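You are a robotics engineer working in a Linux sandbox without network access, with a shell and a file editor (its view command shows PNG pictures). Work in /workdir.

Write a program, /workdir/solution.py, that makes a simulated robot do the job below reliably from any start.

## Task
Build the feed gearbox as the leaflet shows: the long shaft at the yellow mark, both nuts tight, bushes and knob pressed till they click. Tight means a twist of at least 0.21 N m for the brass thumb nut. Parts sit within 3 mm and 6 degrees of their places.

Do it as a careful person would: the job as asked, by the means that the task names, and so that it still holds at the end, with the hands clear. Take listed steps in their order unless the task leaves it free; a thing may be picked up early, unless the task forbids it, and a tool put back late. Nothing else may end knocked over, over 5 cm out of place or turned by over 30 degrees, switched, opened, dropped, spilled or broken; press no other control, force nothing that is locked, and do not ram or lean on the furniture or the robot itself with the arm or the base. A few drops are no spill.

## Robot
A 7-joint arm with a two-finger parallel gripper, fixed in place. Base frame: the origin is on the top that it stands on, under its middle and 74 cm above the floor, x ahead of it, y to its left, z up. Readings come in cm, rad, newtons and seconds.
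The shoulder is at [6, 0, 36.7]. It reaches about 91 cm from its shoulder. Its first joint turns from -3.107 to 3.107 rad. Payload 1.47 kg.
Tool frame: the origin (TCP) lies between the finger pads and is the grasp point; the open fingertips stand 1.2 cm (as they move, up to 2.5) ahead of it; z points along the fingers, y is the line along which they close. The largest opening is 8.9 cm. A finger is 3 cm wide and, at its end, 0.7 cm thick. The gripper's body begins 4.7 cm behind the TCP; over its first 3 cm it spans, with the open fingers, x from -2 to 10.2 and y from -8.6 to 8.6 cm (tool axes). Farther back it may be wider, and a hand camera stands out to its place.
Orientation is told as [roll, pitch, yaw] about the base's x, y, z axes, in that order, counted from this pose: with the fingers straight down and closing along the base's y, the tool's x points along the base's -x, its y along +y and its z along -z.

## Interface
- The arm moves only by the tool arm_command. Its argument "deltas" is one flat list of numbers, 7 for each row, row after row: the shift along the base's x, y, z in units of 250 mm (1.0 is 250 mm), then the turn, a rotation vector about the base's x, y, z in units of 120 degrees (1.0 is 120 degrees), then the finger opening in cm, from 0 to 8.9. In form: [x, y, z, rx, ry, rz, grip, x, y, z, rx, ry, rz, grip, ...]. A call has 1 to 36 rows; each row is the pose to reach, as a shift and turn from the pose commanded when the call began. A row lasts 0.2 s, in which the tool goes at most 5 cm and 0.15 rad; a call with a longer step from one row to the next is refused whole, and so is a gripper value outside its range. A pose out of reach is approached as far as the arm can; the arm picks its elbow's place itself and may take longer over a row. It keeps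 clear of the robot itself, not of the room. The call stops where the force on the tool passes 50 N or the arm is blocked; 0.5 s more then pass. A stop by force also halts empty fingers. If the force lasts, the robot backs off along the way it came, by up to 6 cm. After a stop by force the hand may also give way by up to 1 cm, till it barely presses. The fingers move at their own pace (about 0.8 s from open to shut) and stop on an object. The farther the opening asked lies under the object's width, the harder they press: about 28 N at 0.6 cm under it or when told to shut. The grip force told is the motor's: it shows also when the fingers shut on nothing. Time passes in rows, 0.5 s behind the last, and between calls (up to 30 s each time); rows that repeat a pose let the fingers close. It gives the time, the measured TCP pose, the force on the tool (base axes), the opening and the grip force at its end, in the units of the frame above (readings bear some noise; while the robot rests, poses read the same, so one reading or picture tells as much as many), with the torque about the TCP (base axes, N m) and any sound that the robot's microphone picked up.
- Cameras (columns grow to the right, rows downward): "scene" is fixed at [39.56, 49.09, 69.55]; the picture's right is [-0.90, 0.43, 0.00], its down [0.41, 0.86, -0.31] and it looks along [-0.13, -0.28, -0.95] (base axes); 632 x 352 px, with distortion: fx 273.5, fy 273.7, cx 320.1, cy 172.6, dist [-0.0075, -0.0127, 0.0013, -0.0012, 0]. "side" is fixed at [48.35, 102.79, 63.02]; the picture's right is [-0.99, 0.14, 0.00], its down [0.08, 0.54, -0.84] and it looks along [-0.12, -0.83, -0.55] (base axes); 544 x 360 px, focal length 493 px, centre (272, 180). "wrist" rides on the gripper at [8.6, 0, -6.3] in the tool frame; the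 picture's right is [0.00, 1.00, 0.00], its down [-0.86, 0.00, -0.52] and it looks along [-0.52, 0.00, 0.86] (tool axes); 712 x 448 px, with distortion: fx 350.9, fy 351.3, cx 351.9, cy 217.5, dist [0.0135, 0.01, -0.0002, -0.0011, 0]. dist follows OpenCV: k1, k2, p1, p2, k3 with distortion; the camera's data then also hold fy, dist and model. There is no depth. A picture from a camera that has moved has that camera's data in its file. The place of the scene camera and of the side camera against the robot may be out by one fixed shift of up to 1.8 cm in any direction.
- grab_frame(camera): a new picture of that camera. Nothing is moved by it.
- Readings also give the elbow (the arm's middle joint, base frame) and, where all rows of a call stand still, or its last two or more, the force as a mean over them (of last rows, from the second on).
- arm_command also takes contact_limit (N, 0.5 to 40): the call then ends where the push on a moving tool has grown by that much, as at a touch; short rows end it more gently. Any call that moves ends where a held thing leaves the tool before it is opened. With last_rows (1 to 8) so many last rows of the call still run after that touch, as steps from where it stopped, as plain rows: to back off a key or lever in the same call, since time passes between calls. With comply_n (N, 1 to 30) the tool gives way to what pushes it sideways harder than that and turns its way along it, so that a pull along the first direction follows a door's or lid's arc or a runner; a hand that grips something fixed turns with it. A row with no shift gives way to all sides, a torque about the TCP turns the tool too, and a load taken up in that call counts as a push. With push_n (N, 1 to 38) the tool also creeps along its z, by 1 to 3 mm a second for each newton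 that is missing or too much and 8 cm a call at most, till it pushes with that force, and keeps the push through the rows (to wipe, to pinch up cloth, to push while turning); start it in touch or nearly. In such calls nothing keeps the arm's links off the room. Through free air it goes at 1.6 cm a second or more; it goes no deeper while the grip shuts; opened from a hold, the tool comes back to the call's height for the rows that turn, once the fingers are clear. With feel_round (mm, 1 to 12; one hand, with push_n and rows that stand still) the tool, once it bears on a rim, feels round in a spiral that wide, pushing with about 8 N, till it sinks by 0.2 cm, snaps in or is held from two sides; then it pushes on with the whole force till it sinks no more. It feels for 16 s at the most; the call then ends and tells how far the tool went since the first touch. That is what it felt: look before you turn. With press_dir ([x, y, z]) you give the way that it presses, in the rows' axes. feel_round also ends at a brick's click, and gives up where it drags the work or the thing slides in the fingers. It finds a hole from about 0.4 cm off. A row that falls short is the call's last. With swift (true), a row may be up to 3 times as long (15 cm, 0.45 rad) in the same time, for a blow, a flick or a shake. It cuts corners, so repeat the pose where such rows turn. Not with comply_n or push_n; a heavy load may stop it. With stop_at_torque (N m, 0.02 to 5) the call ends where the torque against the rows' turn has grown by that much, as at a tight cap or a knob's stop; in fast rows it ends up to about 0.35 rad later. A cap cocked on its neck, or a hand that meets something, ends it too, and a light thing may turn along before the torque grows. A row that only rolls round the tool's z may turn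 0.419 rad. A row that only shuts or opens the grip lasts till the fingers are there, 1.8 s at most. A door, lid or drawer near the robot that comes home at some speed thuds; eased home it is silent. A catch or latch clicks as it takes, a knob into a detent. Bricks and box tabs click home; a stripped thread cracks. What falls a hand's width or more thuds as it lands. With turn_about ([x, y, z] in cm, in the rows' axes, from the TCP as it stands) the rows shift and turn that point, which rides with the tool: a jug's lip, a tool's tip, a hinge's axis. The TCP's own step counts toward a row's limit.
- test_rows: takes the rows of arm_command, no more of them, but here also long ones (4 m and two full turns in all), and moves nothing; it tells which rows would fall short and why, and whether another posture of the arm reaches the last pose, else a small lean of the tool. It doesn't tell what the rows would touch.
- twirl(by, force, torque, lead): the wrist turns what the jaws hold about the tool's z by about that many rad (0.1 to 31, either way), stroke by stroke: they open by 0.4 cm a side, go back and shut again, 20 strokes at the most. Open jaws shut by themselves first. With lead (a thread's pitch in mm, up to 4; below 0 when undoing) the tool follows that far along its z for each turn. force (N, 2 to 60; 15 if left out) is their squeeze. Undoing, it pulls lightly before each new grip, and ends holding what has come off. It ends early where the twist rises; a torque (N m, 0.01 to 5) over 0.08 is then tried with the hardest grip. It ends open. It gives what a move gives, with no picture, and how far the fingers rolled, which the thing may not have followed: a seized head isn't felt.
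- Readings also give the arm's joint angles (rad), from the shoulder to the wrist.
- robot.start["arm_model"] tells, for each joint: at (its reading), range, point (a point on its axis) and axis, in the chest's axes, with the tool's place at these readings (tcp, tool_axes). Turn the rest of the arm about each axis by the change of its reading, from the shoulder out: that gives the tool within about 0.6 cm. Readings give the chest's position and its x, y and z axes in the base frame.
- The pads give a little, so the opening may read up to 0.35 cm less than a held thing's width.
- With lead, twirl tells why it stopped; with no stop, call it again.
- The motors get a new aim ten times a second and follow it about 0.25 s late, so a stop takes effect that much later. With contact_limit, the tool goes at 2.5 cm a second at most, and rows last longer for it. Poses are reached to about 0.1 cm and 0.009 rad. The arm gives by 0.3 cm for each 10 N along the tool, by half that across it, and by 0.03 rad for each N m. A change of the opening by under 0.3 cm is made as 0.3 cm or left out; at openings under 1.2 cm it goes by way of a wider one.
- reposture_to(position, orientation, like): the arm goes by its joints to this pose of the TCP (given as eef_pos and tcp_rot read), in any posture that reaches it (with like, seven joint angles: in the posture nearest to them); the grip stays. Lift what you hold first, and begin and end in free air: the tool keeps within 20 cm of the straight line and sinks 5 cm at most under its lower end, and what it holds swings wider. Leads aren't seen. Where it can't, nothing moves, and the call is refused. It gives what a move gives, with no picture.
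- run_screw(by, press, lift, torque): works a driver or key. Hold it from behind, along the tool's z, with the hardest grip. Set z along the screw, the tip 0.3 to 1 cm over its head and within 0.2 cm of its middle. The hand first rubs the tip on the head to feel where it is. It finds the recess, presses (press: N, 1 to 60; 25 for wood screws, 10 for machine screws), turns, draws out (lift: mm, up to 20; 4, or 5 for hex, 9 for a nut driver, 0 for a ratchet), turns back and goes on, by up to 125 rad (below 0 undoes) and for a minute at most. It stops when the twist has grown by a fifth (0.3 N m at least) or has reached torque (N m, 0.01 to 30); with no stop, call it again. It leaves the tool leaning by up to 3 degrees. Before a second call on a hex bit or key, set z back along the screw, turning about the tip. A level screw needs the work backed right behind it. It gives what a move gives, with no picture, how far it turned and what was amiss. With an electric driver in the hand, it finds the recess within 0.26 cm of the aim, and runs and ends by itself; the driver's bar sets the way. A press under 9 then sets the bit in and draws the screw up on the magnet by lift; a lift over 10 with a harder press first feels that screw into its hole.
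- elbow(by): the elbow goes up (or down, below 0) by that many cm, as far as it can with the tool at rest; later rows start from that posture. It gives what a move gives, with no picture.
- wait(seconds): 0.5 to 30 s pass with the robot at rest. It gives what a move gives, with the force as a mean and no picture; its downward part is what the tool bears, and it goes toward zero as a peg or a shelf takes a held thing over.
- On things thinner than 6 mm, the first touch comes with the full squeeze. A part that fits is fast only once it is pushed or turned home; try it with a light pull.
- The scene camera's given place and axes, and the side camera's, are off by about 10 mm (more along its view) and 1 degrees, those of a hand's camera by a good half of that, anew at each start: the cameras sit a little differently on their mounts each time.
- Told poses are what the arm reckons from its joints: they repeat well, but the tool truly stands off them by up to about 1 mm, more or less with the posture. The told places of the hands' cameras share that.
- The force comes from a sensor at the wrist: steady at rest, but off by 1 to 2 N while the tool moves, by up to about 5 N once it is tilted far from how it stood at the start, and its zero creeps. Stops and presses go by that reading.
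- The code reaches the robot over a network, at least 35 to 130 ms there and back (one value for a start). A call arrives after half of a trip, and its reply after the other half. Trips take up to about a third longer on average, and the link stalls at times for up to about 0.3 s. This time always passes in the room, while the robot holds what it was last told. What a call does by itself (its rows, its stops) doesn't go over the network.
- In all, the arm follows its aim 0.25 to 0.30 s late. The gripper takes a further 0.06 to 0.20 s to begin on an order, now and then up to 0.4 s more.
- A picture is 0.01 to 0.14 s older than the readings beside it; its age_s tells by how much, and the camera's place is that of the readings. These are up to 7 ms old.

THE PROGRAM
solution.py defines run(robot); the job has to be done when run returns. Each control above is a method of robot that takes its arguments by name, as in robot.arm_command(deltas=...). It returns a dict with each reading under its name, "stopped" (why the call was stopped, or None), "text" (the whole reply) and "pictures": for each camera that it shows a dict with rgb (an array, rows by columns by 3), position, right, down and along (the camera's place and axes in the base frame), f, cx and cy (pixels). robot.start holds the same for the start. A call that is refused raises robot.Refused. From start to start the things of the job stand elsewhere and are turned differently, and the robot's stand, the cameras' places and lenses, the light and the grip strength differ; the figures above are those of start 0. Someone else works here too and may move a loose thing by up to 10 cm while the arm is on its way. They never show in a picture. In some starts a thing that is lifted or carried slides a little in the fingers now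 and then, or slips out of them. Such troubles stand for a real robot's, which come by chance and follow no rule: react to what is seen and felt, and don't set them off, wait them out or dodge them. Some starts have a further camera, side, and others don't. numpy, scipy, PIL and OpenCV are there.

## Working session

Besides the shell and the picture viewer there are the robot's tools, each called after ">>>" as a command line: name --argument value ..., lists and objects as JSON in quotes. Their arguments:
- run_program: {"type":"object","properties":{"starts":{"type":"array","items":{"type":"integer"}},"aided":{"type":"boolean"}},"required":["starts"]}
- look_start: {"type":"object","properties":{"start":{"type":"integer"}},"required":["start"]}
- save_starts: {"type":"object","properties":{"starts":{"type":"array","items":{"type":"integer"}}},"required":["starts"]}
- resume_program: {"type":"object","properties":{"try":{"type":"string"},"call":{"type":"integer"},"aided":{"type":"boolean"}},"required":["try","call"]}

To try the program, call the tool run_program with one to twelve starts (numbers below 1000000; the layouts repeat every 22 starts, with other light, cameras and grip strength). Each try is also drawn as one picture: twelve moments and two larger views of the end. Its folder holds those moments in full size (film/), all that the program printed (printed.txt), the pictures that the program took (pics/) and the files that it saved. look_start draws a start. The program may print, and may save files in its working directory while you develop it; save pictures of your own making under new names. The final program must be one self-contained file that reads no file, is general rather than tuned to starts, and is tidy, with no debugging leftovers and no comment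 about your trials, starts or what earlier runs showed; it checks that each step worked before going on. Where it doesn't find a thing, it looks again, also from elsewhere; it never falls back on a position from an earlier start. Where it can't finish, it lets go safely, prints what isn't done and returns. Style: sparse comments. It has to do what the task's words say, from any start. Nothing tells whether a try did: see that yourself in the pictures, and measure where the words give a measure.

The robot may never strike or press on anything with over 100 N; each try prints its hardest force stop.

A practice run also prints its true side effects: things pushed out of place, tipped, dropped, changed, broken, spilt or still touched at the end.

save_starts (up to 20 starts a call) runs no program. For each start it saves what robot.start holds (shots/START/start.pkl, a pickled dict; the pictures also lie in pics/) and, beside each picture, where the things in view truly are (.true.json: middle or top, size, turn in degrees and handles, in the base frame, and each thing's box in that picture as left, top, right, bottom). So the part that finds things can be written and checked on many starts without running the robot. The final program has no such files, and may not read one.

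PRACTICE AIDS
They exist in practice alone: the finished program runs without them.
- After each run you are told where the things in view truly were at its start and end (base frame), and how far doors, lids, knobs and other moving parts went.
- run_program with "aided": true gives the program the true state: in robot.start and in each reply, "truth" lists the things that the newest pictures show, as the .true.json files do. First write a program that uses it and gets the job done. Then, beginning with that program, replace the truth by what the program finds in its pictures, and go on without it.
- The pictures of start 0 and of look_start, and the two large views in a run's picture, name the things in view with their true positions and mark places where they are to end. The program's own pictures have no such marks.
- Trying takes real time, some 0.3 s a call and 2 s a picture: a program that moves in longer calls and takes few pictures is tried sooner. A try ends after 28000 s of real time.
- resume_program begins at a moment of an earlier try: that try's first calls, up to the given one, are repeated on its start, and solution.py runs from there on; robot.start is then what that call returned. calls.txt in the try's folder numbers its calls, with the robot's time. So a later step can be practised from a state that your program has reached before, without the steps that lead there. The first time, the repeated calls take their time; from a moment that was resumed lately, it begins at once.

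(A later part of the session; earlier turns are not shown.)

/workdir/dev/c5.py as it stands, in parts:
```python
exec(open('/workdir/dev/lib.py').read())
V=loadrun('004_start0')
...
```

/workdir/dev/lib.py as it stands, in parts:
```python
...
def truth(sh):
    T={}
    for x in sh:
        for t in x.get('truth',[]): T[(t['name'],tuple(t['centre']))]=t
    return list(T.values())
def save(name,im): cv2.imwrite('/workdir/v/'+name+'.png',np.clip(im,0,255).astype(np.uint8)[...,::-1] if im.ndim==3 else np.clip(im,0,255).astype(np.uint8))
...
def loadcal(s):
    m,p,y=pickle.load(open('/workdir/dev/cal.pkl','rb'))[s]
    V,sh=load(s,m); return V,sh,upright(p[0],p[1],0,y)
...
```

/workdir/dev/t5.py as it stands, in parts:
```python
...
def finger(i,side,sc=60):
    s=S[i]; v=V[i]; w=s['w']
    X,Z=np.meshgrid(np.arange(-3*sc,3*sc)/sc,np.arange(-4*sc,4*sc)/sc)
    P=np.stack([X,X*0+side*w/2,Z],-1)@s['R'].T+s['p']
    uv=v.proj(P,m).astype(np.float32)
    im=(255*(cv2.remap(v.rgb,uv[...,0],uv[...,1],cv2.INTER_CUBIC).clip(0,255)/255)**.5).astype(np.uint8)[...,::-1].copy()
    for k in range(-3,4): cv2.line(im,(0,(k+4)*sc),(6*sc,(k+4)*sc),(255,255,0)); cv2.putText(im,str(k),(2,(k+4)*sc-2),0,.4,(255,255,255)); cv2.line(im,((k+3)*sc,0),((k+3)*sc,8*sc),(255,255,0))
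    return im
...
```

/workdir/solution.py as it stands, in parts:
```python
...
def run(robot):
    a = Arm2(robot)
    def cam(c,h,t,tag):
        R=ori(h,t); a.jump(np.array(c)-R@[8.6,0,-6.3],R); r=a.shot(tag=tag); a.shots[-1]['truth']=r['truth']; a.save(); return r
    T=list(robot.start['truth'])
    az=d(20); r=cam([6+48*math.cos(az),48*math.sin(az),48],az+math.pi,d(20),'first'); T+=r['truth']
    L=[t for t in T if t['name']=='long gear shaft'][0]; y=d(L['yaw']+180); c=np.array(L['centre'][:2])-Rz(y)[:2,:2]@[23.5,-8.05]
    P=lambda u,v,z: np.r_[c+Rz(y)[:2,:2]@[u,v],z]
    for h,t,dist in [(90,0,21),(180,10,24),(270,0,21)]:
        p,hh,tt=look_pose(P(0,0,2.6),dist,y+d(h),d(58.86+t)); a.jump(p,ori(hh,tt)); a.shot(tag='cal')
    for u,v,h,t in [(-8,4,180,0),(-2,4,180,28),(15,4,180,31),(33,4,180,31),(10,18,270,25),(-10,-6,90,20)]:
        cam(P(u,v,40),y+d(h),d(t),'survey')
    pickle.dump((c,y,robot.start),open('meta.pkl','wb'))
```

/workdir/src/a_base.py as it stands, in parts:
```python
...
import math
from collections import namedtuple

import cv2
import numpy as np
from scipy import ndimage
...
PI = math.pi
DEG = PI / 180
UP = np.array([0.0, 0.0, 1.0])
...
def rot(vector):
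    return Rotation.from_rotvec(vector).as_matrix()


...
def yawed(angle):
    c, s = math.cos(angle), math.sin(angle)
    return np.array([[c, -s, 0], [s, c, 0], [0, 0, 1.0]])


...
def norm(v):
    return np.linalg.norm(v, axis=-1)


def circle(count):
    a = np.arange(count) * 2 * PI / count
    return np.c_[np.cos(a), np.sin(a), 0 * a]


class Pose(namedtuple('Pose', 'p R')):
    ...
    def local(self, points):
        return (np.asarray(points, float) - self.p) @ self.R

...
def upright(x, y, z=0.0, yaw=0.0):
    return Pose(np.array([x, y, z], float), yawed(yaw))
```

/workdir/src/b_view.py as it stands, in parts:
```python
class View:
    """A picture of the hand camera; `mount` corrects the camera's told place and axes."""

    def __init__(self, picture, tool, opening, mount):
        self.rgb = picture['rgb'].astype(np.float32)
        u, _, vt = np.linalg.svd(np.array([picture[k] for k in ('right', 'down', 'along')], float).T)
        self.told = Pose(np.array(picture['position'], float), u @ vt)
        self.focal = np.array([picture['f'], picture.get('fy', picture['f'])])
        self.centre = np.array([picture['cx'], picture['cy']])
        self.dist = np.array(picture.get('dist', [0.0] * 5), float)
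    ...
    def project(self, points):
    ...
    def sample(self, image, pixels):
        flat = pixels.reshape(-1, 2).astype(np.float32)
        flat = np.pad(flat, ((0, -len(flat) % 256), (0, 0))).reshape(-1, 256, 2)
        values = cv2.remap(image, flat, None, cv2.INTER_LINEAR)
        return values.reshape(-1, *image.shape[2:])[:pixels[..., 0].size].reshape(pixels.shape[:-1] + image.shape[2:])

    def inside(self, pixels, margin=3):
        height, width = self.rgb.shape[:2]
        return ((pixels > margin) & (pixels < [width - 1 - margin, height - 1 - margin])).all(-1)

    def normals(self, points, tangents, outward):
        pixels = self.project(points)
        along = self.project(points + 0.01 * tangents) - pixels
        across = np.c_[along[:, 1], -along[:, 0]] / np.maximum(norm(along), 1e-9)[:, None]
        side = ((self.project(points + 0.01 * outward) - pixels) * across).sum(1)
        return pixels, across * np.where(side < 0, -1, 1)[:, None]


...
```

View /workdir/v/a.png

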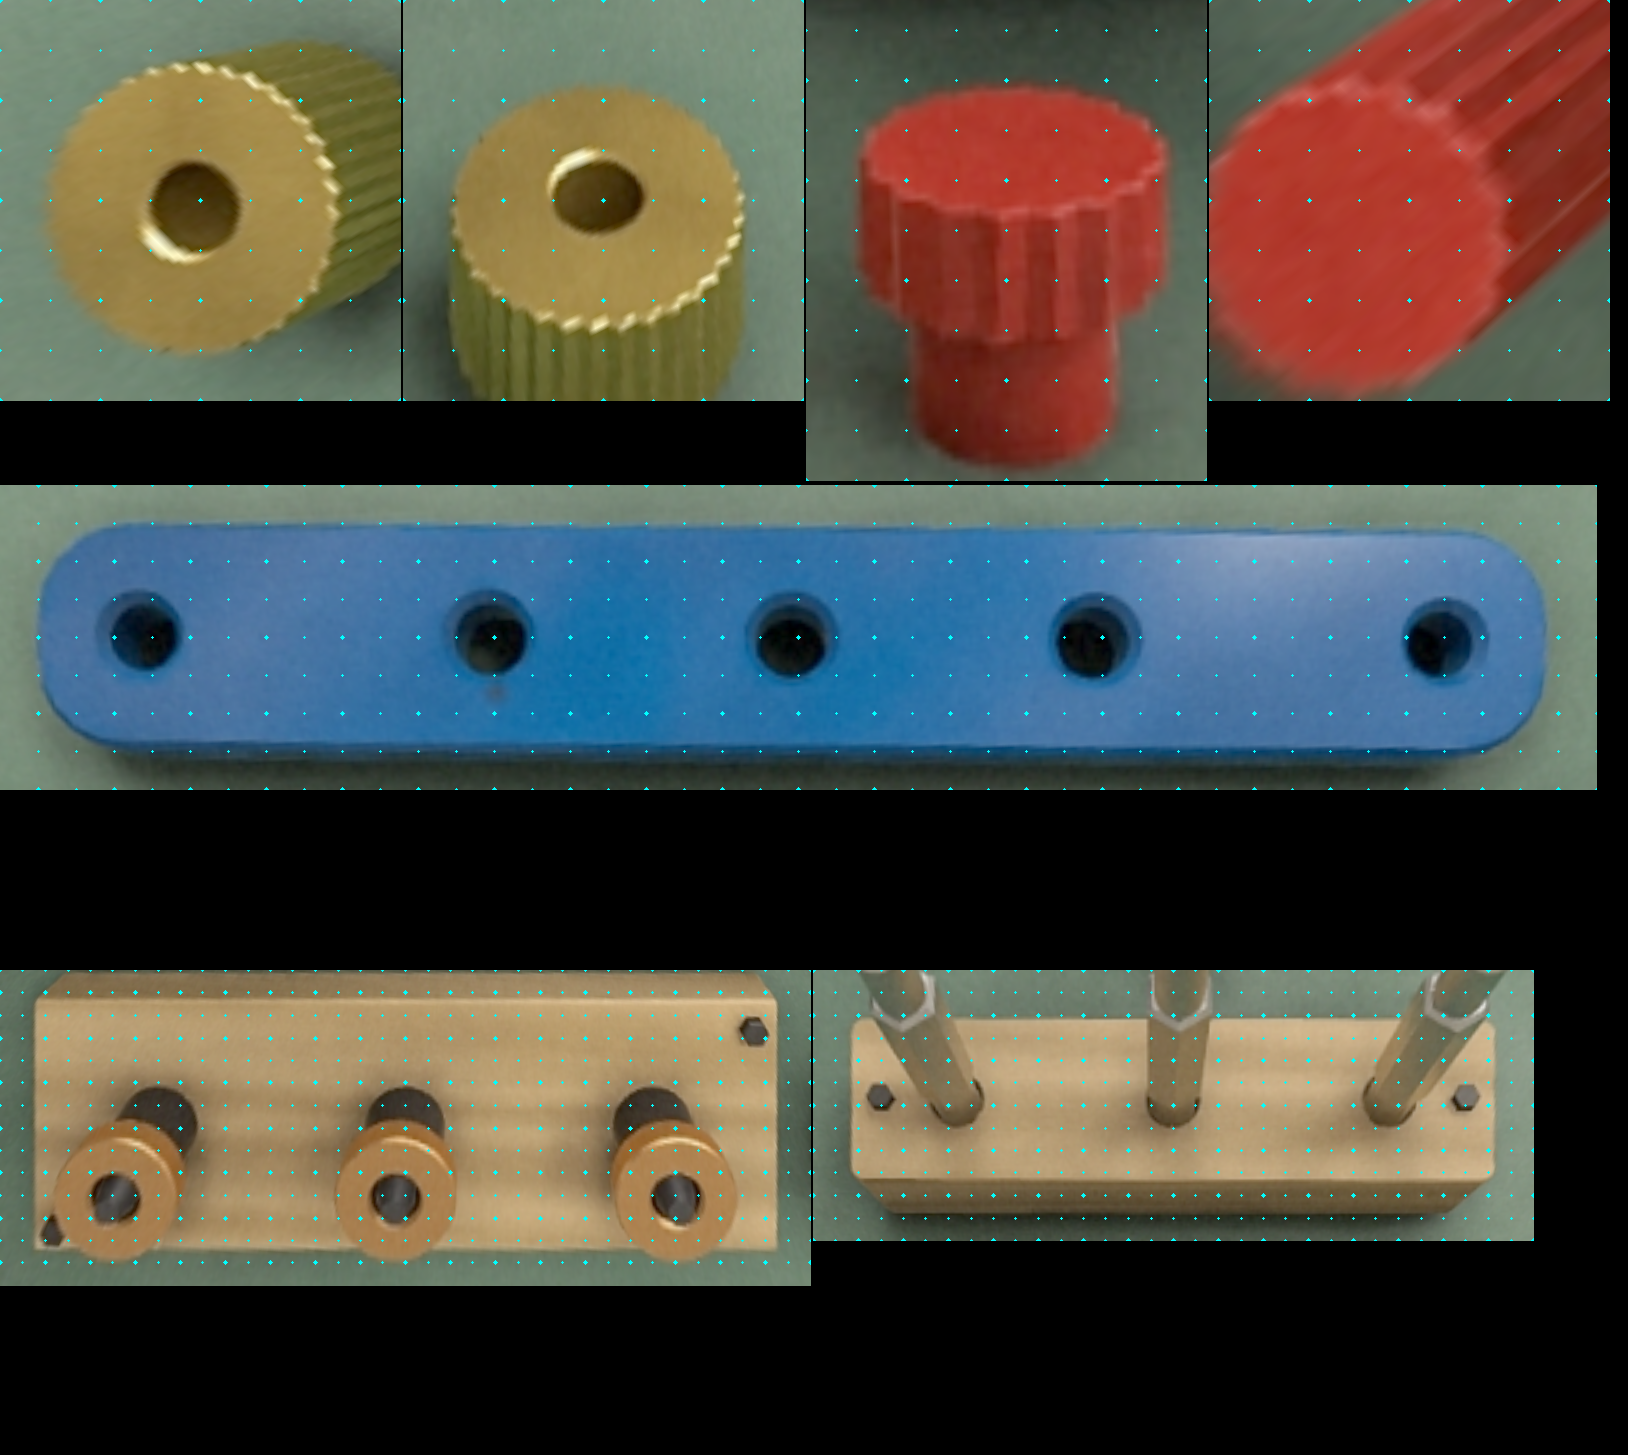

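```bash
cd /workdir; cat > dev/c6.py <<'E'
exec(open('/workdir/dev/lib.py').read())
import collections
D=collections.defaultdict(list)
RR={'flanged bush':(.9,2.3),'shaft washer':(.85,2.3),'gear spacer':(.85,1.6),'small gear':(.95,1.6),'large gear':(1.6,1.4)}
for s in S:
    V,sh,H=loadcal(s); T=truth(sh)
    for w in V:
        def add(n,P):
            px=w.project(P); ok=w.inside(px)&~((px[...,1]>275)&((px[...,0]<210)|(px[...,0]>475)))
            if ok.all(): D[n].append(np.median(w.sample(w.rgb,px),0))
        for t in T:
            if t['name'] in RR: r,z=RR[t['name']]; add(t['name'],circle(16)*r+[*t['centre'][:2],z])
            if t['name']=='gear bridge':
                for x in(-6,-2,2,6): add('bridge',upright(*t['centre'][:2],0,t['yaw']*DEG)(circle(8)*.5+[x,0,1]))
        add('wood',H(circle(8)*.4+[-21.2,-8,.9]));add('wood',H(circle(8)*.4+[26,-8,2.2])); add('plate',H(circle(8)*.4+[2,0,2.6]))
        for p in[(35,20),(42,0),(0,7),(20,20),(-15,20),(10,-10),(-28,-14)]: add('mat',H(circle(8)*.3+[*p,0]))
        add('floor',H(circle(8)*.3+[10,27,0])); add('silver',H(circle(8)*1.1+[50.5,13.7,1]))
pl=np.full((800,1200,3),255,np.uint8)
cols=[(255,0,0),(255,150,0),(0,0,255),(0,160,0),(0,0,0),(150,150,150),(255,0,255),(0,200,200),(120,70,0),(200,200,0),(100,0,200)]
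for i,(n,v) in enumerate(D.items()):
    v=np.array(v); r,g,b=v.T
    q=lambda x: np.percentile(x,[0,2,10,50,90,98,100]).round(2).tolist()
    print(n,len(v),'\n  lum',q(g),'\n  green',q((g-np.maximum(r,b))/(g+10)),'\n  warm',q((r-b)/(r+15)),'\n  hue',q((g-b)/np.maximum(r-b,1)))
    for x,y in zip((r-g)/(v.max(1)+10),(g-b)/(v.max(1)+10)): cv2.circle(pl,(int(600+x*1000),int(500-y*700)),2,cols[i],-1)
    cv2.putText(pl,n,(10,20+20*i),0,.6,cols[i],2)
for k in range(-6,7): cv2.line(pl,(600+k*100,0),(600+k*100,800),(220,220,220)); cv2.line(pl,(0,500+k*70),(1200,500+k*70),(220,220,220))
cv2.circle(pl,(600,500),6,(0,0,0),1)
save('a',pl)
E
python dev/c6.py | paste - - - - - | cut -c1-300
```

```text
shaft washer 129 	  lum [59.73, 61.31, 65.66, 80.51, 97.05, 100.14, 105.14] 	  green [-0.52, -0.51, -0.49, -0.46, -0.42, -0.41, -0.4] 	  warm [0.56, 0.57, 0.58, 0.59, 0.61, 0.62, 0.62] 	  hue [0.46, 0.47, 0.47, 0.49, 0.51, 0.52, 0.52]
large gear 108 	  lum [41.62, 47.14, 55.82, 79.98, 99.82, 112.46, 131.84] 	  green [-0.1, -0.1, -0.09, -0.06, -0.04, -0.03, -0.03] 	  warm [0.1, 0.11, 0.11, 0.14, 0.17, 0.2, 0.22] 	  hue [0.45, 0.47, 0.5, 0.63, 0.7, 0.75, 0.78]
small gear 132 	  lum [22.66, 27.03, 30.51, 41.63, 66.07, 88.01, 103.23] 	  green [-0.11, -0.1, -0.08, -0.05, -0.03, -0.0, 0.01] 	  warm [-0.04, 0.08, 0.1, 0.13, 0.16, 0.19, 0.2] 	  hue [0.37, 0.43, 0.51, 0.64, 0.78, 0.92, 1.01]
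gear spacer 106 	  lum [32.62, 55.93, 75.66, 111.85, 161.79, 211.87, 247.14] 	  green [-0.26, -0.22, -0.2, -0.17, -0.09, 0.06, 0.17] 	  warm [0.13, 0.17, 0.41, 0.49, 0.55, 0.58, 0.59] 	  hue [0.61, 0.66, 0.69, 0.72, 0.81, 1.26, 1.7]
bridge 315 	  lum [47.69, 52.48, 61.76, 73.88, 95.64, 129.77, 196.24] 	  green [-0.73, -0.69, -0.67, -0.6, -0.44, -0.17, -0.08] 	  warm [-5.01, -4.3, -3.81, -2.54, -1.03, -0.29, -0.13] 	  hue [-72.4, -66.77, -58.84, -49.63, -37.01, -24.04, -16.47]
flanged bush 150 	  lum [68.77, 77.62, 80.97, 107.98, 174.93, 215.86, 252.62] 	  green [-0.49, -0.48, -0.46, -0.42, -0.29, -0.07, -0.01] 	  warm [0.24, 0.32, 0.51, 0.57, 0.6, 0.61, 0.61] 	  hue [0.45, 0.47, 0.48, 0.5, 0.57, 0.79, 0.97]
wood 87 	  lum [67.36, 71.77, 85.64, 113.15, 138.82, 148.46, 150.82] 	  green [-0.4, -0.39, -0.34, -0.26, -0.22, -0.18, -0.12] 	  warm [0.32, 0.38, 0.44, 0.46, 0.53, 0.55, 0.55] 	  hue [0.48, 0.5, 0.53, 0.57, 0.61, 0.62, 0.68]
plate 96 	  lum [38.75, 42.05, 44.23, 55.0, 77.17, 88.5, 100.39] 	  green [-0.96, -0.95, -0.92, -0.85, -0.51, -0.43, -0.41] 	  warm [0.37, 0.38, 0.41, 0.59, 0.61, 0.62, 0.62] 	  hue [0.19, 0.2, 0.22, 0.24, 0.26, 0.27, 0.28]
mat 351 	  lum [4.16, 26.28, 64.58, 92.73, 117.77, 136.19, 159.94] 	  green [-1.81, -0.64, -0.03, 0.17, 0.19, 0.2, 0.2] 	  warm [-4.19, -2.99, -0.04, -0.0, 0.05, 0.14, 0.66] 	  hue [-59.23, -54.06, 0.82, 16.15, 21.73, 24.45, 28.81]
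floor 60 	  lum [32.39, 33.77, 41.21, 130.06, 151.18, 176.82, 183.17] 	  green [-0.11, -0.11, -0.09, -0.07, -0.03, -0.01, 0.0] 	  warm [-0.13, -0.12, -0.07, 0.15, 0.19, 0.2, 0.21] 	  hue [-3.43, -1.68, -0.57, 0.58, 0.68, 0.71, 0.71]
silver 12 	  lum [136.54, 148.27, 190.74, 219.96, 250.86, 254.27, 254.68] 	  green [-0.07, -0.06, -0.05, -0.03, -0.01, -0.0, 0.0] 	  warm [0.01, 0.01, 0.03, 0.08, 0.12, 0.14, 0.15] 	  hue [-0.61, -0.37, 0.5, 0.58, 0.89, 1.0, 1.02]
```

View /workdir/v/a.png

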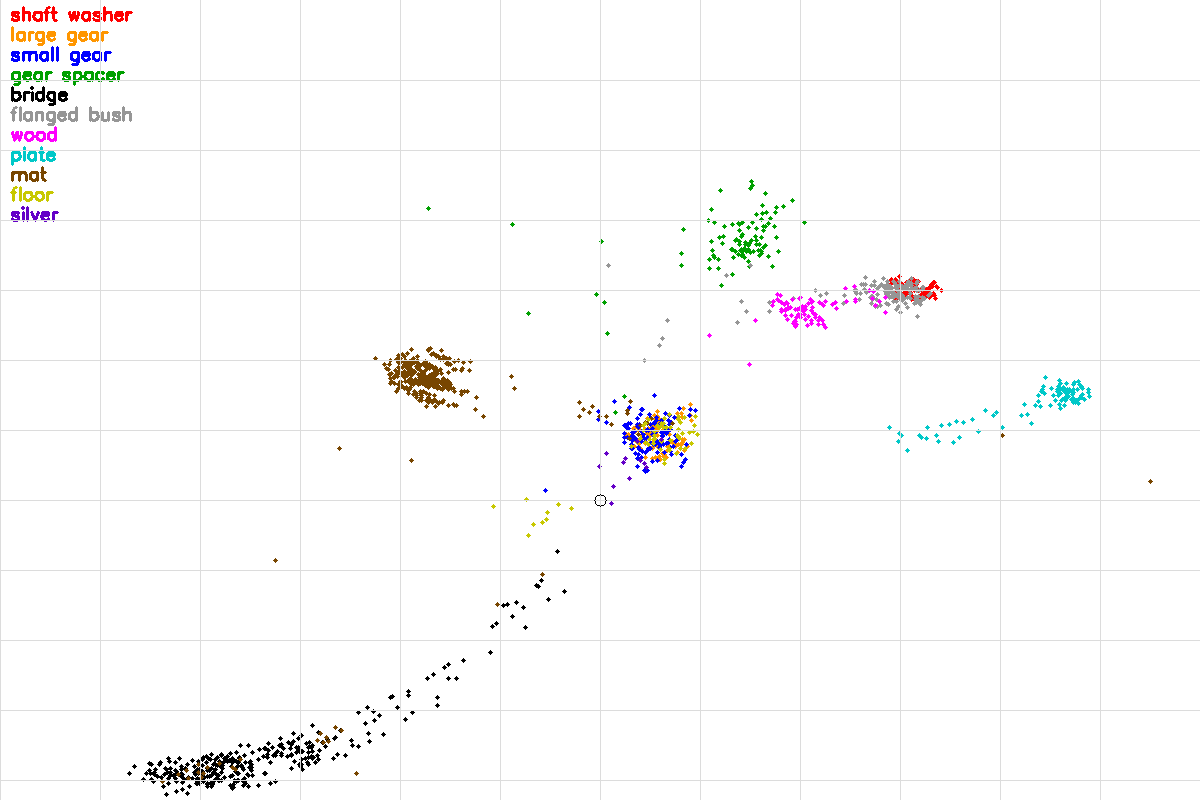

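```bash
cd /workdir; python - <<'E'
s=open('src/b_view.py').read()
s=s.replace('''class View:
    """A picture''','''# Colours as (red - green, green - blue) over the brightest channel.
MAT, GREY, BRASS, WOOD, COPPER, RUST, RED, BLUE = range(8)
CHROMA = {MAT: [(-0.18, 0.18), (-0.11, 0.14)], GREY: [(0.055, 0.09), (-0.02, 0.0)],
          BRASS: [(0.145, 0.37), (0.02, 0.45), (0.03, 0.3)], WOOD: [(0.19, 0.26)],
          COPPER: [(0.3, 0.3), (0.3, 0.44)], RUST: [(0.47, 0.155), (0.32, 0.09)],
          RED: [(0.72, 0.05), (0.56, 0.03)], BLUE: [(-0.35, -0.38), (-0.08, -0.17)]}


def fingertip(opening):
    """How far the fingertips stand ahead of the TCP."""
    return math.sqrt(5.5 ** 2 - (opening / 2 - 0.9035) ** 2) - 2.954


class View:
    """A picture''')
s=s.replace('''    def normals(self''','''    def sees(self, points):
        """Which points are in the picture and not behind a finger."""
        eye, target = self.tool.local(self.camera.p), self.tool.local(points)
        free = self.inside(self.project(points))
        for x in (1.7, 0, -1.7):
            share = (x - eye[0]) / np.minimum(target[..., 0] - eye[0], -1e-3)
            side = abs(eye[1] + share * (target[..., 1] - eye[1])) - self.opening / 2
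            depth = fingertip(self.opening) - eye[2] - share * (target[..., 2] - eye[2])
            thickness = np.interp(depth, [0, 1, 4, 6], [1.1, 1.6, 2.4, 6])
            free &= ~((share < 1) & (depth > -0.2) & (side > -0.15) & (side < thickness))
        return free

    @cached_property
    def colours(self):
        """Each pixel's share in each colour class."""
        rgb = cv2.GaussianBlur(self.rgb, (0, 0), 0.6)
        top = rgb.max(2) + 10
        a, b = (rgb[..., 0] - rgb[..., 1]) / top, (rgb[..., 1] - rgb[..., 2]) / top
        far = np.dstack([np.min([np.hypot(a - u, b - v) for u, v in CHROMA[c]], 0) for c in sorted(CHROMA)])
        shares = np.exp((far.min(2, keepdims=True) - far) / 0.03)
        shares /= shares.sum(2, keepdims=True)
        glare = (top > 250) & (b > 0.12)
        shares[glare] = [0.7 * (c in (BRASS, COPPER)) for c in sorted(CHROMA)]
        return shares.astype(np.float32)

    @cached_property
    def slopes(self):
        level = cv2.GaussianBlur(np.sqrt(self.rgb + 10), (0, 0), 0.8)
        return [cv2.Sobel(level, cv2.CV_32F, *order, scale=1 / 8) for order in ((1, 0), (0, 1))]

    def normals(self''')
s=s.replace('''        values = cv2.remap(image, flat, None, cv2.INTER_LINEAR)
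''','''        values = cv2.remap(image, flat, None, cv2.INTER_LINEAR)
''')
open('src/b_view.py','w').write(s)
s=open('src/a_base.py').read()
s=s.replace("from collections import namedtuple\n","from collections import namedtuple\nfrom dataclasses import dataclass\nfrom functools import cached_property\n")
open('src/a_base.py','w').write(s)
E
cat > src/c_parts.py <<'E'
@dataclass(eq=False)
class Kind:
    """A part as rings (radius, from, to) stacked on its axis, or as a bar (half length, half width, height)."""
    name: str
    colour: int
    rings: tuple = ()
    bore: float = 0.0
    teeth: int = 0
    bar: tuple = ()
    holes: tuple = ()

    @property
    def height(self):
        return self.bar[2] if self.bar else max(ring[2] for ring in self.rings)

    @property
    def widest(self):
        return max(self.rings)

    @cached_property
    def outline(self):
        """Edge points and their tangents."""
        loops = []
        if self.bar:
            x, y, z = self.bar
            corner = 1.2 if self.colour == BLUE else 0.1
            a = np.linspace(0, PI / 2, 5)
            loops.append(np.vstack([(np.c_[np.cos(a), np.sin(a), 0 * a] * corner) @ yawed(i * PI / 2).T
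                                    + [u * (x - corner), v * (y - corner), z]
                                    for i, (u, v) in enumerate([(1, 1), (-1, 1), (-1, -1), (1, -1)])]))
            loops += [circle(16) * radius + [at, 0, z] for at, radius in self.holes]
        elif self.teeth:
            tip, _, top = self.widest
            flank = np.array([(tip - 0.55, 0.14, top), (tip - 0.3, 0.16, top), (tip, 0.06, top)])
            tooth = np.vstack([flank * [1, -1, 1], flank[::-1]])
            loops.append(np.vstack([tooth @ yawed(2 * PI * i / self.teeth).T for i in range(self.teeth)]))
            loops.append(circle(24) * 1.1 + [0, 0, self.height])
            loops += [circle(6) @ yawed(PI / 6).T * self.bore / math.cos(PI / 6) + [0, 0, self.height - 0.1]]
        else:
            loops += [circle(40) * radius + [0, 0, z] for radius, low, high in self.rings for z in (low, high)]
            loops += [circle(24) * self.bore + [0, 0, self.height]] if self.bore else []
        points, tangents = [], []
        for loop in loops:
            for a, b in zip(loop, np.roll(loop, -1, 0)):
                count = max(1, round(norm(b - a) / (0.35 if self.bar else 0.18)))
                points += [a + (b - a) * (i + 0.5) / count for i in range(count)]
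                tangents += [(b - a) / norm(b - a)] * count
        return np.array(points), np.array(tangents)

    def edges(self, pose, view):
        """The edge points that the view shows, and their tangents, in the part's axes."""
        points, tangents = self.outline
        if self.rings and not self.teeth:
            eye = pose.local(view.camera.p)
            for radius, low, high in self.rings:
                spread = math.acos(min(1, radius / max(norm(eye[:2]), 1e-6)))
                for a in math.atan2(eye[1], eye[0]) + np.array([-spread, spread]) if spread > 0.8 else []:
                    side = [(radius * math.cos(a), radius * math.sin(a), z) for z in np.arange(low + 0.1, high, 0.18)]
                    points, tangents = np.vstack([points, side]), np.vstack([tangents, [UP] * len(side)])
            rays = (eye - points) / norm(eye - points)[:, None]
            path = points[:, None] + rays[:, None] * np.arange(0.1, 4, 0.1)[:, None]
            far, z = norm(path[..., :2]), path[..., 2]
            hidden = np.any([(far < radius - 0.02) & (z > low + 0.01) & (z < high - 0.01)
                             for radius, low, high in self.rings], axis=(0, 2))
            points, tangents = points[~hidden], tangents[~hidden]
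        seen = view.sees(pose(points))
        return points[seen], tangents[seen]


BUSH = Kind('bush', COPPER, ((0.8, 0, 1.55), (1.2, 1.55, 2.3)), 0.6)
WASHER = Kind('washer', COPPER, ((1.2, 0, 0.4),), 0.5)
SPACER = Kind('spacer', BRASS, ((1.0, 0, 1.6),), 0.68)
NUT = Kind('thumb nut', BRASS, ((1.42, 0, 1.3),), 0.45)
KNOB = Kind('knob', RED, ((1.0, 0, 1.2), (1.5, 1.2, 2.4)))
SMALL_GEAR = Kind('small gear', GREY, ((1.72, 0.2, 1.4), (1.1, 0, 1.6)), 0.58, 12)
LARGE_GEAR = Kind('large gear', GREY, ((2.7, 0.2, 1.4), (1.1, 0, 1.6)), 0.58, 20)
SHORT_SHAFT = Kind('short shaft', GREY, ((0.5, 0, 2.2), (0.6, 2.2, 5.4), (0.45, 5.4, 6.9)))
LONG_SHAFT = Kind('long shaft', GREY, ((0.5, 0, 2.2), (0.6, 2.2, 5.4), (0.45, 5.4, 9.0)))
BRIDGE = Kind('bridge', BLUE, bar=(9.95, 1.45, 1.0), holes=((A, 0.5), (B, 0.5), (C, 0.5), (8.5, 0.45), (-8.5, 0.45)))
RACK = Kind('shaft rack', WOOD, bar=(7.15, 1.77, 2.2))
STRIP = Kind('washer strip', WOOD, bar=(8.25, 2.75, 0.9))


def edge_score(kind, poses, views):
    """How well the pictures' edges bear the part out at each of some nearby poses, from 0 to 1."""
    middle = poses[len(poses) // 2]
    places, turns = np.array([pose.p for pose in poses]), np.array([pose.R.T for pose in poses])
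    total, count = np.zeros(len(poses)), 0
    for view in views:
        points, tangents = kind.edges(middle, view)
        if len(points):
            pixels = view.project(points @ turns + places[:, None])
            along = view.project((points + 0.02 * tangents) @ turns + places[:, None]) - pixels
            along /= np.maximum(norm(along), 1e-9)[..., None]
            du, dv = (view.sample(slope, pixels) for slope in view.slopes)
            across = norm(du * along[..., 1:] - dv * along[..., :1]) - norm(du * along[..., :1] + dv * along[..., 1:])
            total += (np.maximum(across, 0) / (abs(across) + 0.35)).sum(1)
            count += len(points)
    return total / max(count, len(kind.outline[0]) / 4)


def fit(kind, pose, views, moves):
    """Searches the moves (shift, turn about the part's middle, first step as a share) for the best edges."""
    moves = [(np.asarray(shift, float), np.asarray(turn, float), share) for shift, turn, share in moves]
    shifts, turns = (np.array([move[i] for move in moves]) for i in (0, 1))
    steps, middle = np.array([move[2] for move in moves]), np.array([0, 0, kind.height / 2])
    axes = [np.linspace(-1, 1, 2 * round(1 / step) + 1) for step in steps]
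    for _ in range(5):
        grid = np.stack(np.meshgrid(*axes, indexing='ij'), -1).reshape(-1, len(moves))
        poses = [Pose(pose(middle) + shift - R @ middle, R)
                 for shift, R in zip(grid @ shifts, rot(grid @ turns) @ pose.R)]
        scores = edge_score(kind, poses, views)
        pose, steps = poses[int(scores.argmax())], steps / 2
        axes = [np.array([-step, 0, step]) for step in steps]
    return pose, float(scores.max())


def slide(direction, reach, step=0.08):
    return np.asarray(direction) * reach, np.zeros(3), step / reach


def spin(axis, reach, step):
    return np.zeros(3), np.asarray(axis) * reach, step / reach


def fit_standing(kind, pose, views, reach):
    moves = [slide([1, 0, 0], reach), slide([0, 1, 0], reach)]
    if kind.bar:
        moves.append(spin(UP, 2 * DEG, 0.7 * DEG))
    elif kind.teeth:
        moves.append(spin(UP, PI / kind.teeth, PI / kind.teeth / 4))
    return fit(kind, pose, views, moves)


class Plan:
    """The bench from above, as the views' colours at some heights."""
    STEP = 0.125

    def __init__(self, views, pose, half_x, half_y):
        self.views, self.levels = views, {}
        x, y = np.meshgrid(np.arange(-half_x, half_x, self.STEP), np.arange(-half_y, half_y, self.STEP))
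        self.points = pose(np.dstack([x, y, 0 * x]))

    def level(self, z):
        if z not in self.levels:
            points = self.points + z * UP
            total, weights = np.zeros(points.shape[:2] + (len(CHROMA),), np.float32), 1e-9
            for view in self.views:
                weight = view.sees(points) * (view.camera.p[2] / norm(view.camera.p - points)) ** 6
                total += view.sample(view.colours, view.project(points)) * weight[..., None]
                weights = weights + weight
            self.levels[z] = (total / weights[..., None]).astype(np.float32)
        return self.levels[z]

    def ring(self, image, inner, outer):
        n = int(outer / self.STEP) + 1
        far = np.hypot(*np.mgrid[-n:n + 1, -n:n + 1]) * self.STEP
        kernel = ((far >= inner) & (far <= outer)).astype(np.float32)
        return cv2.filter2D(image, -1, kernel / kernel.sum())

    def round_parts(self, kind):
        radius, _, top = kind.widest
        level = self.level(2.3 if top > 2 else 1.5)
        own = level[..., kind.colour]
        solid = radius - (0.6 if kind.teeth else 0.08)
        score = self.ring(own, kind.bore + 0.08, solid) - self.ring(own, radius + 0.15, radius + 0.5)
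        if kind.teeth:
            score -= abs(self.ring(own, radius - 0.4, radius) - 0.55) * 0.7
        elif kind.bore:
            score -= 0.6 * self.ring(own, 0, kind.bore - 0.15)
        score *= np.minimum(self.ring(level[..., MAT], radius + 0.3, radius + 1.2) / 0.25, 1)
        peaks = (score > 0.3) & (score == ndimage.maximum_filter(score, 17))
        return [(float(value), upright(*point[:2])) for value, point in zip(score[peaks], self.points[peaks])]

    def bars(self, kind):
        x, y, top = kind.bar
        level = self.level(2.3 if top > 2 else 1.0)
        own = level[..., WOOD] + level[..., COPPER] if kind.colour == WOOD else level[..., BLUE]
        own, mat = (cv2.resize(image, None, fx=0.5, fy=0.5, interpolation=cv2.INTER_AREA)
                    for image in (own, level[..., MAT]))
        n = int((x + 1.5) / self.STEP / 2)
        v, u = np.mgrid[-n:n + 1, -n:n + 1] * self.STEP * 2
        best = (0.0, None)
        across = self.points[0, 1] - self.points[0, 0]
        for angle in np.arange(0, PI, 3 * DEG):
            c, s = math.cos(angle), math.sin(angle)
            out = np.maximum(abs(u * c + v * s) - x, abs(v * c - u * s) - y)
            inner, outer = (np.float32(mask) / mask.sum() for mask in (out < 0, (out > 0.2) & (out < 1)))
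            score = cv2.filter2D(own, -1, inner - outer) * np.minimum(cv2.filter2D(mat, -1, outer) / 0.3, 1)
            _, value, _, (i, j) = cv2.minMaxLoc(score)
            if value > best[0]:
                place = self.points[2 * j:2 * j + 2, 2 * i:2 * i + 2].mean((0, 1))
                best = value, upright(*place[:2], 0, angle + math.atan2(across[1], across[0]))
        return [best] if best[0] > 0.45 else []

    def find(self, kind):
        return sorted(self.bars(kind) if kind.bar else self.round_parts(kind), key=lambda found: -found[0])


E
cat > dev/c7.py <<'E'
exec(open('/workdir/dev/lib.py').read())
N={BUSH:'flanged bush',SPACER:'gear spacer',SMALL_GEAR:'small gear',LARGE_GEAR:'large gear',BRIDGE:'gear bridge',RACK:'long gear shaft',STRIP:'shaft washer'}
out={}
for s in S:
    V,sh,H=loadcal(s); T=truth(sh); t0=time.time()
    P=Plan(V[4:]+V[:1],H@upright(3,0),45,30); print(s,end=' ')
    for k in(BUSH,SPACER,NUT,KNOB,SMALL_GEAR,LARGE_GEAR,BRIDGE,RACK,STRIP):
        F=P.find(k); tr=[t for t in T if t['name']==N.get(k)]; out[s,k.name]=[(v,p.p,p.yaw) for v,p in F]
        print(k.name[:7],end=':')
        for v,p in F:
            e=min([norm(p.p[:2]-t['centre'][:2]) for t in tr] or [0])
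            print(f'{v:.2f}'+('' if e<.35 else f'!{H.local(p.p)[:2].round().astype(int).tolist()}'),end=' ')
    print(round(time.time()-t0,1))
pickle.dump(out,open('dev/found.pkl','wb'))
E
python dev/c7.py
```

```text
1 bush:0.45 0.39 0.36 spacer:0.50 thumb n:0.60 0.49 0.42 0.32 knob:0.87 small g:0.87 0.81 0.60![19, -25] 0.57![48, 5] 0.56![-18, -14] 0.53![6, -21] 0.47![2, -20] 0.45![-12, -16] 0.44![-24, 4] 0.44![-26, 4] 0.43![-24, 7] 0.43![-9, -16] 0.43![-16, -14] 0.43![-15, -15] 0.41![-4, -18] 0.41![-5, -18] 0.41![-16, -1] 0.40![-16, 2] 0.39![-14, 0] 0.38![-26, -30] 0.33![47, -5] 0.31![-29, -23] large g:0.98 0.97 0.38![-4, -19] 0.38![18, -26] 0.34![-25, -30] 0.33![-42, 2] 0.31![-21, -19] 0.31![9, -23] bridge:0.93 shaft r:0.75![23, -8] washer :0.93 13.8
2 bush:0.45 0.44 0.40 spacer:0.50 thumb n:0.55 0.45 0.44 0.38 knob:0.95 small g:0.75 0.73 0.64![-29, -23] 0.56![10, -18] 0.54![48, 5] 0.53![-3, -20] 0.52![-24, -23] 0.52![-26, -23] 0.51![-31, -30] 0.47![-19, -22] 0.46![-22, -1] 0.45![-24, -2] 0.45![-6, -20] 0.45![-16, -2] 0.45![-14, -1] 0.44![-23, 1] 0.42![-15, 1] 0.37![-13, -21] 0.31![47, -5] large g:0.97 0.96 0.39![-14, -23] 0.38![10, -20] bridge:0.89 shaft r:0.73 washer :0.92 13.0
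4 bush:0.57 0.47 0.40 spacer:0.57 0.42 thumb n:0.60 0.55 0.54 0.49 knob:0.93 small g:0.84 0.78 0.62![-23, -23] 0.59![17, -19] 0.57![-25, -30] 0.51![-13, -22] 0.50![-12, -22] 0.49![-2, -20] 0.49![48, 5] 0.49![-20, -22] 0.47![-31, 0] 0.46![-6, -21] 0.44![-32, 3] 0.44![-6, -10] 0.43![-30, 2] 0.43![-6, -12] 0.43![-33, 1] 0.42![-3, -11] 0.38![-40, -4] 0.32![15, -19] 0.30![47, -5] large g:0.97 0.97 0.45![-8, -22] 0.42![5, -20] 0.42![-42, 19] 0.41![-42, 21] 0.39![-42, -5] 0.36![16, -20] 0.34![0, -21] 0.33![-22, -24] 0.32![-17, -22] 0.30![-15, -22] bridge:0.92 shaft r:0.73![23, -8] washer :0.92 13.0
6 bush:0.34 0.31 spacer:0.32 thumb n:0.49 0.47 0.46 0.45 knob:0.88 small g:0.74 0.70 0.54![16, -18] 0.54![48, 5] 0.50![2, -20] 0.48![-28, 2] 0.47![-24, -23] 0.46![-20, -22] 0.45![-17, -22] 0.45![-14, -21] 0.43![-9, -6] 0.43![-10, -9] 0.43![-8, -8] 0.42![-42, 0] 0.35![-26, -27] 0.32![-8, -21] 0.31![-26, -30] large g:0.95 0.90 0.41![-42, 1] 0.39![-8, -22] 0.38![15, -19] 0.35![-25, -27] bridge:0.86 shaft r:0.71![23, -8] washer :0.91 12.5
7 bush:0.60 0.48 0.45 spacer:0.48 0.37 thumb n:0.59 0.57 0.49 0.32 knob:0.96 small g:0.84 0.80 0.57![16, -18] 0.54![2, -17] 0.53![-24, -16] 0.50![48, 5] 0.46![-31, 3] 0.45![-42, 4] 0.45![-1, -17] 0.44![-31, 6] 0.43![-9, 6] 0.43![-33, 3] 0.43![-17, -16] 0.43![-20, -16] 0.41![-8, 9] 0.41![-6, 7] 0.40![-11, -17] 0.40![-9, 8] 0.40![-15, -17] 0.39![-13, -17] 0.38![-8, -17] 0.38![-30, -30] 0.31![-26, -19] 0.30![47, -5] large g:0.98 0.91 0.44![-42, 5] 0.40![-9, -18] 0.38![15, -19] 0.37![-30, -30] 0.31![-27, -21] bridge:0.91 shaft r:0.73![23, -8] washer :0.91 12.9
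8 bush:0.45 0.34 0.33 spacer:0.63 0.34 thumb n:0.59 0.54 0.44 0.44 knob:0.81 small g:0.68 0.64 0.59![-30, -21] 0.58![9, -20] 0.52![-19, -21] 0.52![-20, -21] 0.51![-22, -21] 0.50![-15, -21] 0.50![-26, -21] 0.50![-28, -21] 0.46![-8, -20] 0.46![-20, -2] 0.46![48, 5] 0.45![-21, -3] 0.44![-28, 7] 0.43![-34, -27] 0.43![-27, 8] 0.42![-21, 0] 0.40![-35, -30] 0.35![-41, -4] 0.30![7, -20] large g:0.86 0.81 0.44![-34, -30] 0.43![-42, 19] 0.40![-42, -4] 0.36![-3, -21] 0.35![-16, -21] bridge:0.93 shaft r:0.68 washer :0.89 13.3
13 bush:0.47 0.45 0.43 spacer:thumb n:0.54 0.41 0.40 knob:0.91 small g:0.78 0.73 0.61![-21, -21] 0.60![19, -23] 0.54![-11, -21] 0.49![1, -22] 0.48![2, -22] 0.44![5, -22] 0.44![-8, -7] 0.43![48, 5] 0.43![-26, -3] 0.43![-27, 0] 0.43![-7, -10] 0.42![-9, -10] 0.42![-6, -9] 0.42![-28, -3] 0.40![-23, -26] 0.38![-5, -22] 0.36![-23, -28] large g:0.95 0.91 0.43![-22, -27] 0.38![-6, -22] 0.32![18, -24] 0.31![7, -23] 0.30![-42, 2] 0.30![2, -23] bridge:0.94 shaft r:0.72 washer :0.89 12.6
14 bush:0.45 0.45 0.40 spacer:thumb n:0.60 0.46 0.45 0.45 knob:0.92 small g:0.73 0.71 0.53![47, 5] 0.51![21, -15] 0.51![-29, 1] 0.50![8, -16] 0.49![-18, -18] 0.46![-20, 0] 0.45![-29, 4] 0.45![-21, -1] 0.43![-11, -17] 0.42![-20, 2] 0.40![-8, -16] 0.40![-3, -16] 0.38![-14, -17] 0.38![4, -16] 0.31![47, -5] 0.31![-19, -20] 0.30![-20, -22] large g:0.90 0.88 0.41![21, -16] 0.35![-3, -18] 0.32![-42, 3] bridge:0.93 shaft r:0.75 washer :0.93 12.6
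15 bush:0.51 0.48 0.42 spacer:0.36 thumb n:0.55 0.48 0.48 0.45 knob:0.77 small g:0.75 0.75 0.58![-22, -16] 0.57![17, -19] 0.50![-25, -20] 0.50![48, 5] 0.48![-12, -16] 0.48![-18, -16] 0.47![-15, -16] 0.47![-30, 4] 0.47![-10, -17] 0.45![-1, -17] 0.45![-30, 7] 0.45![-20, -1] 0.44![2, -18] 0.43![-22, -2] 0.40![-7, -17] 0.37![-29, -30] 0.33![-41, -4] 0.31![-28, -26] large g:0.93 0.90 0.44![-42, -4] 0.43![-28, -30] 0.42![-42, 21] 0.41![-42, 18] 0.35![-8, -18] 0.34![6, -19] 0.32![16, -23] bridge:0.93 shaft r:0.71![23, -8] washer :0.91 12.5
16 bush:0.45 0.43 0.38 spacer:0.38 0.37 thumb n:0.57 0.55 0.52 0.48 knob:0.77 small g:0.76 0.74 0.62![-25, -22] 0.58![14, -17] 0.55![-9, -20] 0.54![-15, -21] 0.53![-20, -22] 0.53![-22, -22] 0.49![48, 5] 0.47![-27, -29] 0.47![-30, 2] 0.45![-19, 0] 0.45![-3, -19] 0.45![-18, 1] 0.44![-30, 4] 0.43![-20, 3] 0.38![-41, -4] 0.33![47, -5] 0.33![12, -17] large g:0.89 0.88 0.41![-11, -21] 0.40![-42, -5] 0.40![-42, 19] 0.39![3, -20] 0.38![-42, 17] 0.35![-41, -4] 0.33![-26, -30] 0.32![14, -19] 0.30![-24, -24] bridge:0.84 shaft r:0.69 washer :0.92 12.3
18 bush:0.49 0.40 spacer:0.33 thumb n:0.51 0.46 0.42 knob:0.91 small g:0.77 0.73 0.61![-28, -21] 0.57![12, -20] 0.54![-22, -21] 0.52![-3, -20] 0.52![-18, -21] 0.50![-5, -20] 0.49![47, 5] 0.44![-22, 2] 0.44![-24, 2] 0.44![-15, 1] 0.43![-17, 2] 0.43![-31, -26] 0.43![-22, 4] 0.42![-14, 2] 0.40![-15, 4] 0.40![-12, -20] 0.38![-32, -30] large g:0.93 0.93![-23, 3] 0.42![-13, -21] 0.35![12, -22] 0.34![-31, -30] bridge:0.93 shaft r:0.76 washer :0.91 12.2
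19 bush:0.56 0.56 0.50 spacer:thumb n:0.56 0.46 0.42 0.38 knob:0.93 small g:0.86![-18, 16] 0.82 0.58![12, -15] 0.56![-28, -17] 0.52![48, 5] 0.51![-34, -30] 0.49![-3, -16] 0.47![-24, -17] 0.46![-21, -17] 0.45![-12, -16] 0.45![-19, -17] 0.44![-31, -23] 0.44![-15, -16] 0.43![-29, 3] 0.42![-30, 6] 0.42![-20, 0] 0.42![-7, -16] 0.39![-19, -3] 0.39![-21, -3] 0.38![-40, -4] 0.38![-22, -2] 0.33![-30, -20] large g:0.96 0.92 0.43![-42, 20] 0.40![11, -16] 0.38![-42, -5] 0.38![-13, -18] 0.37![-42, -4] 0.32![0, -16] 0.31![-33, -30] bridge:0.82![-1, 8] shaft r:0.71 washer :0.89 13.8
```

```bash
cd /workdir; python - <<'E'
s=open('src/b_view.py').read()
s=s.replace('''        shares[glare] = [0.7 * (c in (BRASS, COPPER)) for c in sorted(CHROMA)]
        return shares.astype(np.float32)
''','''        shares[glare] = [0.5 * (c in (BRASS, COPPER)) for c in sorted(CHROMA)]
        light = np.clip((top / cv2.dilate(top, np.ones((9, 9))) - 0.45) / 0.25, 0, 1)[..., None]
        metal = shares[..., [BRASS, WOOD, COPPER]]
        shares[..., [BRASS, WOOD, COPPER]] = metal * light
        shares[..., GREY] += (metal * (1 - light)).sum(2)
        height, width = top.shape
        pixels = np.mgrid[2:width:4, 2:height:4].T
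        free = self.sees((self.camera.p + 50 * self.rays(pixels)).reshape(*pixels.shape[:2], 3))
        return (shares * cv2.resize(np.float32(free), (width, height))[..., None]).astype(np.float32)
''')
open('src/b_view.py','w').write(s)
s=open('src/c_parts.py').read()
s=s.replace('''            total, weights = np.zeros(points.shape[:2] + (len(CHROMA),), np.float32), 1e-9
            for view in self.views:
                weight = view.sees(points) * (view.camera.p[2] / norm(view.camera.p - points)) ** 6
                total += view.sample(view.colours, view.project(points)) * weight[..., None]
                weights = weights + weight
            self.levels[z] = (total / weights[..., None]).astype(np.float32)
''','''            total = np.zeros(points.shape[:2] + (len(CHROMA),), np.float32)
            for view in self.views:
                weight = (view.camera.p[2] / norm(view.camera.p - points)) ** 8
                total += view.sample(view.colours, view.project(points)) * np.float32(weight[..., None])
            self.levels[z] = total / (total.sum(2, keepdims=True) + 1e-9)
''')
s=s.replace("peaks = (score > 0.3)","peaks = (score > 0.25)")
open('src/c_parts.py','w').write(s)
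E
cat > dev/c8.py <<'E'
exec(open('/workdir/dev/lib.py').read())
N={BUSH:'flanged bush',SPACER:'gear spacer',SMALL_GEAR:'small gear',LARGE_GEAR:'large gear',BRIDGE:'gear bridge',RACK:'long gear shaft',STRIP:'shaft washer'}
out={}
for s in S:
    V,sh,H=loadcal(s); T=truth(sh); t0=time.time(); W=V[4:]+V[:1]
    P=Plan(W,H@upright(3,0),45,30); print(s,end=' ')
    for k in(BUSH,SPACER,NUT,KNOB,SMALL_GEAR,LARGE_GEAR,BRIDGE,RACK,STRIP):
        F=P.find(k)[:4]; tr=[t for t in T if t['name']==N.get(k)]; out[s,k.name]=[]
        print('|',k.name[:7],end=':')
        for v,p in F:
            vs=sorted([w for w in W if w.sees(p.p)],key=lambda w:norm(w.camera.p-p.p))[:3]
            p,q=fit_standing(k,p,vs,.3); out[s,k.name].append((v,q,p.p,p.yaw))
            e=min([norm(p.p[:2]-t['centre'][:2]) for t in tr] or [0])
            print(f'{v*100:.0f}/{q*100:.0f}'+('' if e<.35 else '!'),end=' ')
    print(round(time.time()-t0,1))
pickle.dump(out,open('dev/found.pkl','wb'))
E
python dev/c8.py
```

```text
1 | bush:88/66 84/70 76/74 | spacer:85/78 70/66 | thumb n:84/80 70/80 41/49 34/40 | knob:88/72 | small g:87/49 81/44 60/25! 60/24! | large g:98/58 98/49 51/23! 38/18! | bridge:93/79 | shaft r:75/64 | washer :91/80 14.2
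2 | bush:83/68 76/75 74/65 | spacer:90/82 84/67 | thumb n:85/75 84/76 40/54 38/37 | knob:96/77 | small g:76/39 73/42 65/19! 57/23! | large g:97/61 96/63 39/20! 39/17! | bridge:89/79 | shaft r:74/58 | washer :90/79 12.7
4 | bush:86/72 81/74 74/75 | spacer:88/79 85/77 | thumb n:86/78 75/68 47/47 47/48 | knob:93/73 | small g:84/43 79/41 62/23! 59/25! | large g:97/41 97/57 53/21! 44/18! | bridge:92/77 | shaft r:73/65 | washer :92/78 12.5
6 | bush:79/68 74/71 70/77 | spacer:88/76 82/72 | thumb n:78/77 74/77 51/50 47/47 | knob:89/74 | small g:73/38 71/40 56/24! 53/23! | large g:97/57 91/46 45/22! 41/12! | bridge:86/78 | shaft r:73/67 | washer :90/79 12.4
7 | bush:82/77 82/72 81/71 | spacer:83/78 82/74 | thumb n:74/79 68/74 40/43 39/42 | knob:96/76 | small g:86/49 81/43 59/23! 57/23! | large g:96/45 89/62 49/21! 44/11! | bridge:91/75 | shaft r:74/66 | washer :91/78 12.8
8 | bush:70/75 69/76 67/80 26/62! | spacer:93/78 90/80 | thumb n:78/76 70/80 42/42 40/46 | knob:81/69 | small g:68/40 64/41 59/26! 58/25! | large g:85/62 82/57 44/15! 44/22! | bridge:93/79 | shaft r:68/68 | washer :88/82 12.6
13 | bush:86/74 83/77 77/77 28/55! | spacer:82/74 77/72 | thumb n:72/78 56/73 47/47 42/45 | knob:91/73 | small g:83/42 79/39 59/26! 59/25! | large g:89/58 81/53 45/18! 45/21! | bridge:94/77 | shaft r:74/64 | washer :90/79 12.9
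14 | bush:80/79 69/77 66/77 | spacer:89/73 83/73 | thumb n:81/80 78/78 41/46 40/41 | knob:92/75 | small g:73/42 72/42 54/24! 52/23! | large g:91/59 89/49 58/23! 42/17! | bridge:93/78 | shaft r:75/68 | washer :91/79 12.8
15 | bush:85/73 83/69 81/67 | spacer:88/76 79/68 | thumb n:74/77 69/77 48/46 35/40 | knob:78/66 | small g:79/46 78/43 57/23! 57/23! | large g:96/54 93/44 55/21! 44/9! | bridge:93/77 | shaft r:72/67 | washer :90/78 12.7
16 | bush:85/61 76/75 64/78 | spacer:90/78 89/79 | thumb n:81/80 80/76 44/48 38/41 | knob:77/63 | small g:78/53 75/47 63/24! 58/23! | large g:91/63 89/54 52/22! 41/21! | bridge:84/80 | shaft r:70/68 | washer :90/81 12.6
18 | bush:77/63 69/75 52/77! | spacer:85/73 84/72! | thumb n:82/77 57/64 51/42 47/43 | knob:92/72 | small g:78/43 75/43 61/24! 57/21! | large g:95/53 95/51 56/23! 41/17! | bridge:94/73 | shaft r:75/67 | washer :89/77! 12.8
19 | bush:85/67 79/67 79/80 | spacer:74/73 67/70 | thumb n:70/77 69/79 37/45 29/38 | knob:94/76 | small g:87/49 83/44 63/26! 58/23! | large g:95/47 81/62 43/8! 42/22! | bridge:82/78 | shaft r:71/67 | washer :90/80 12.7
```

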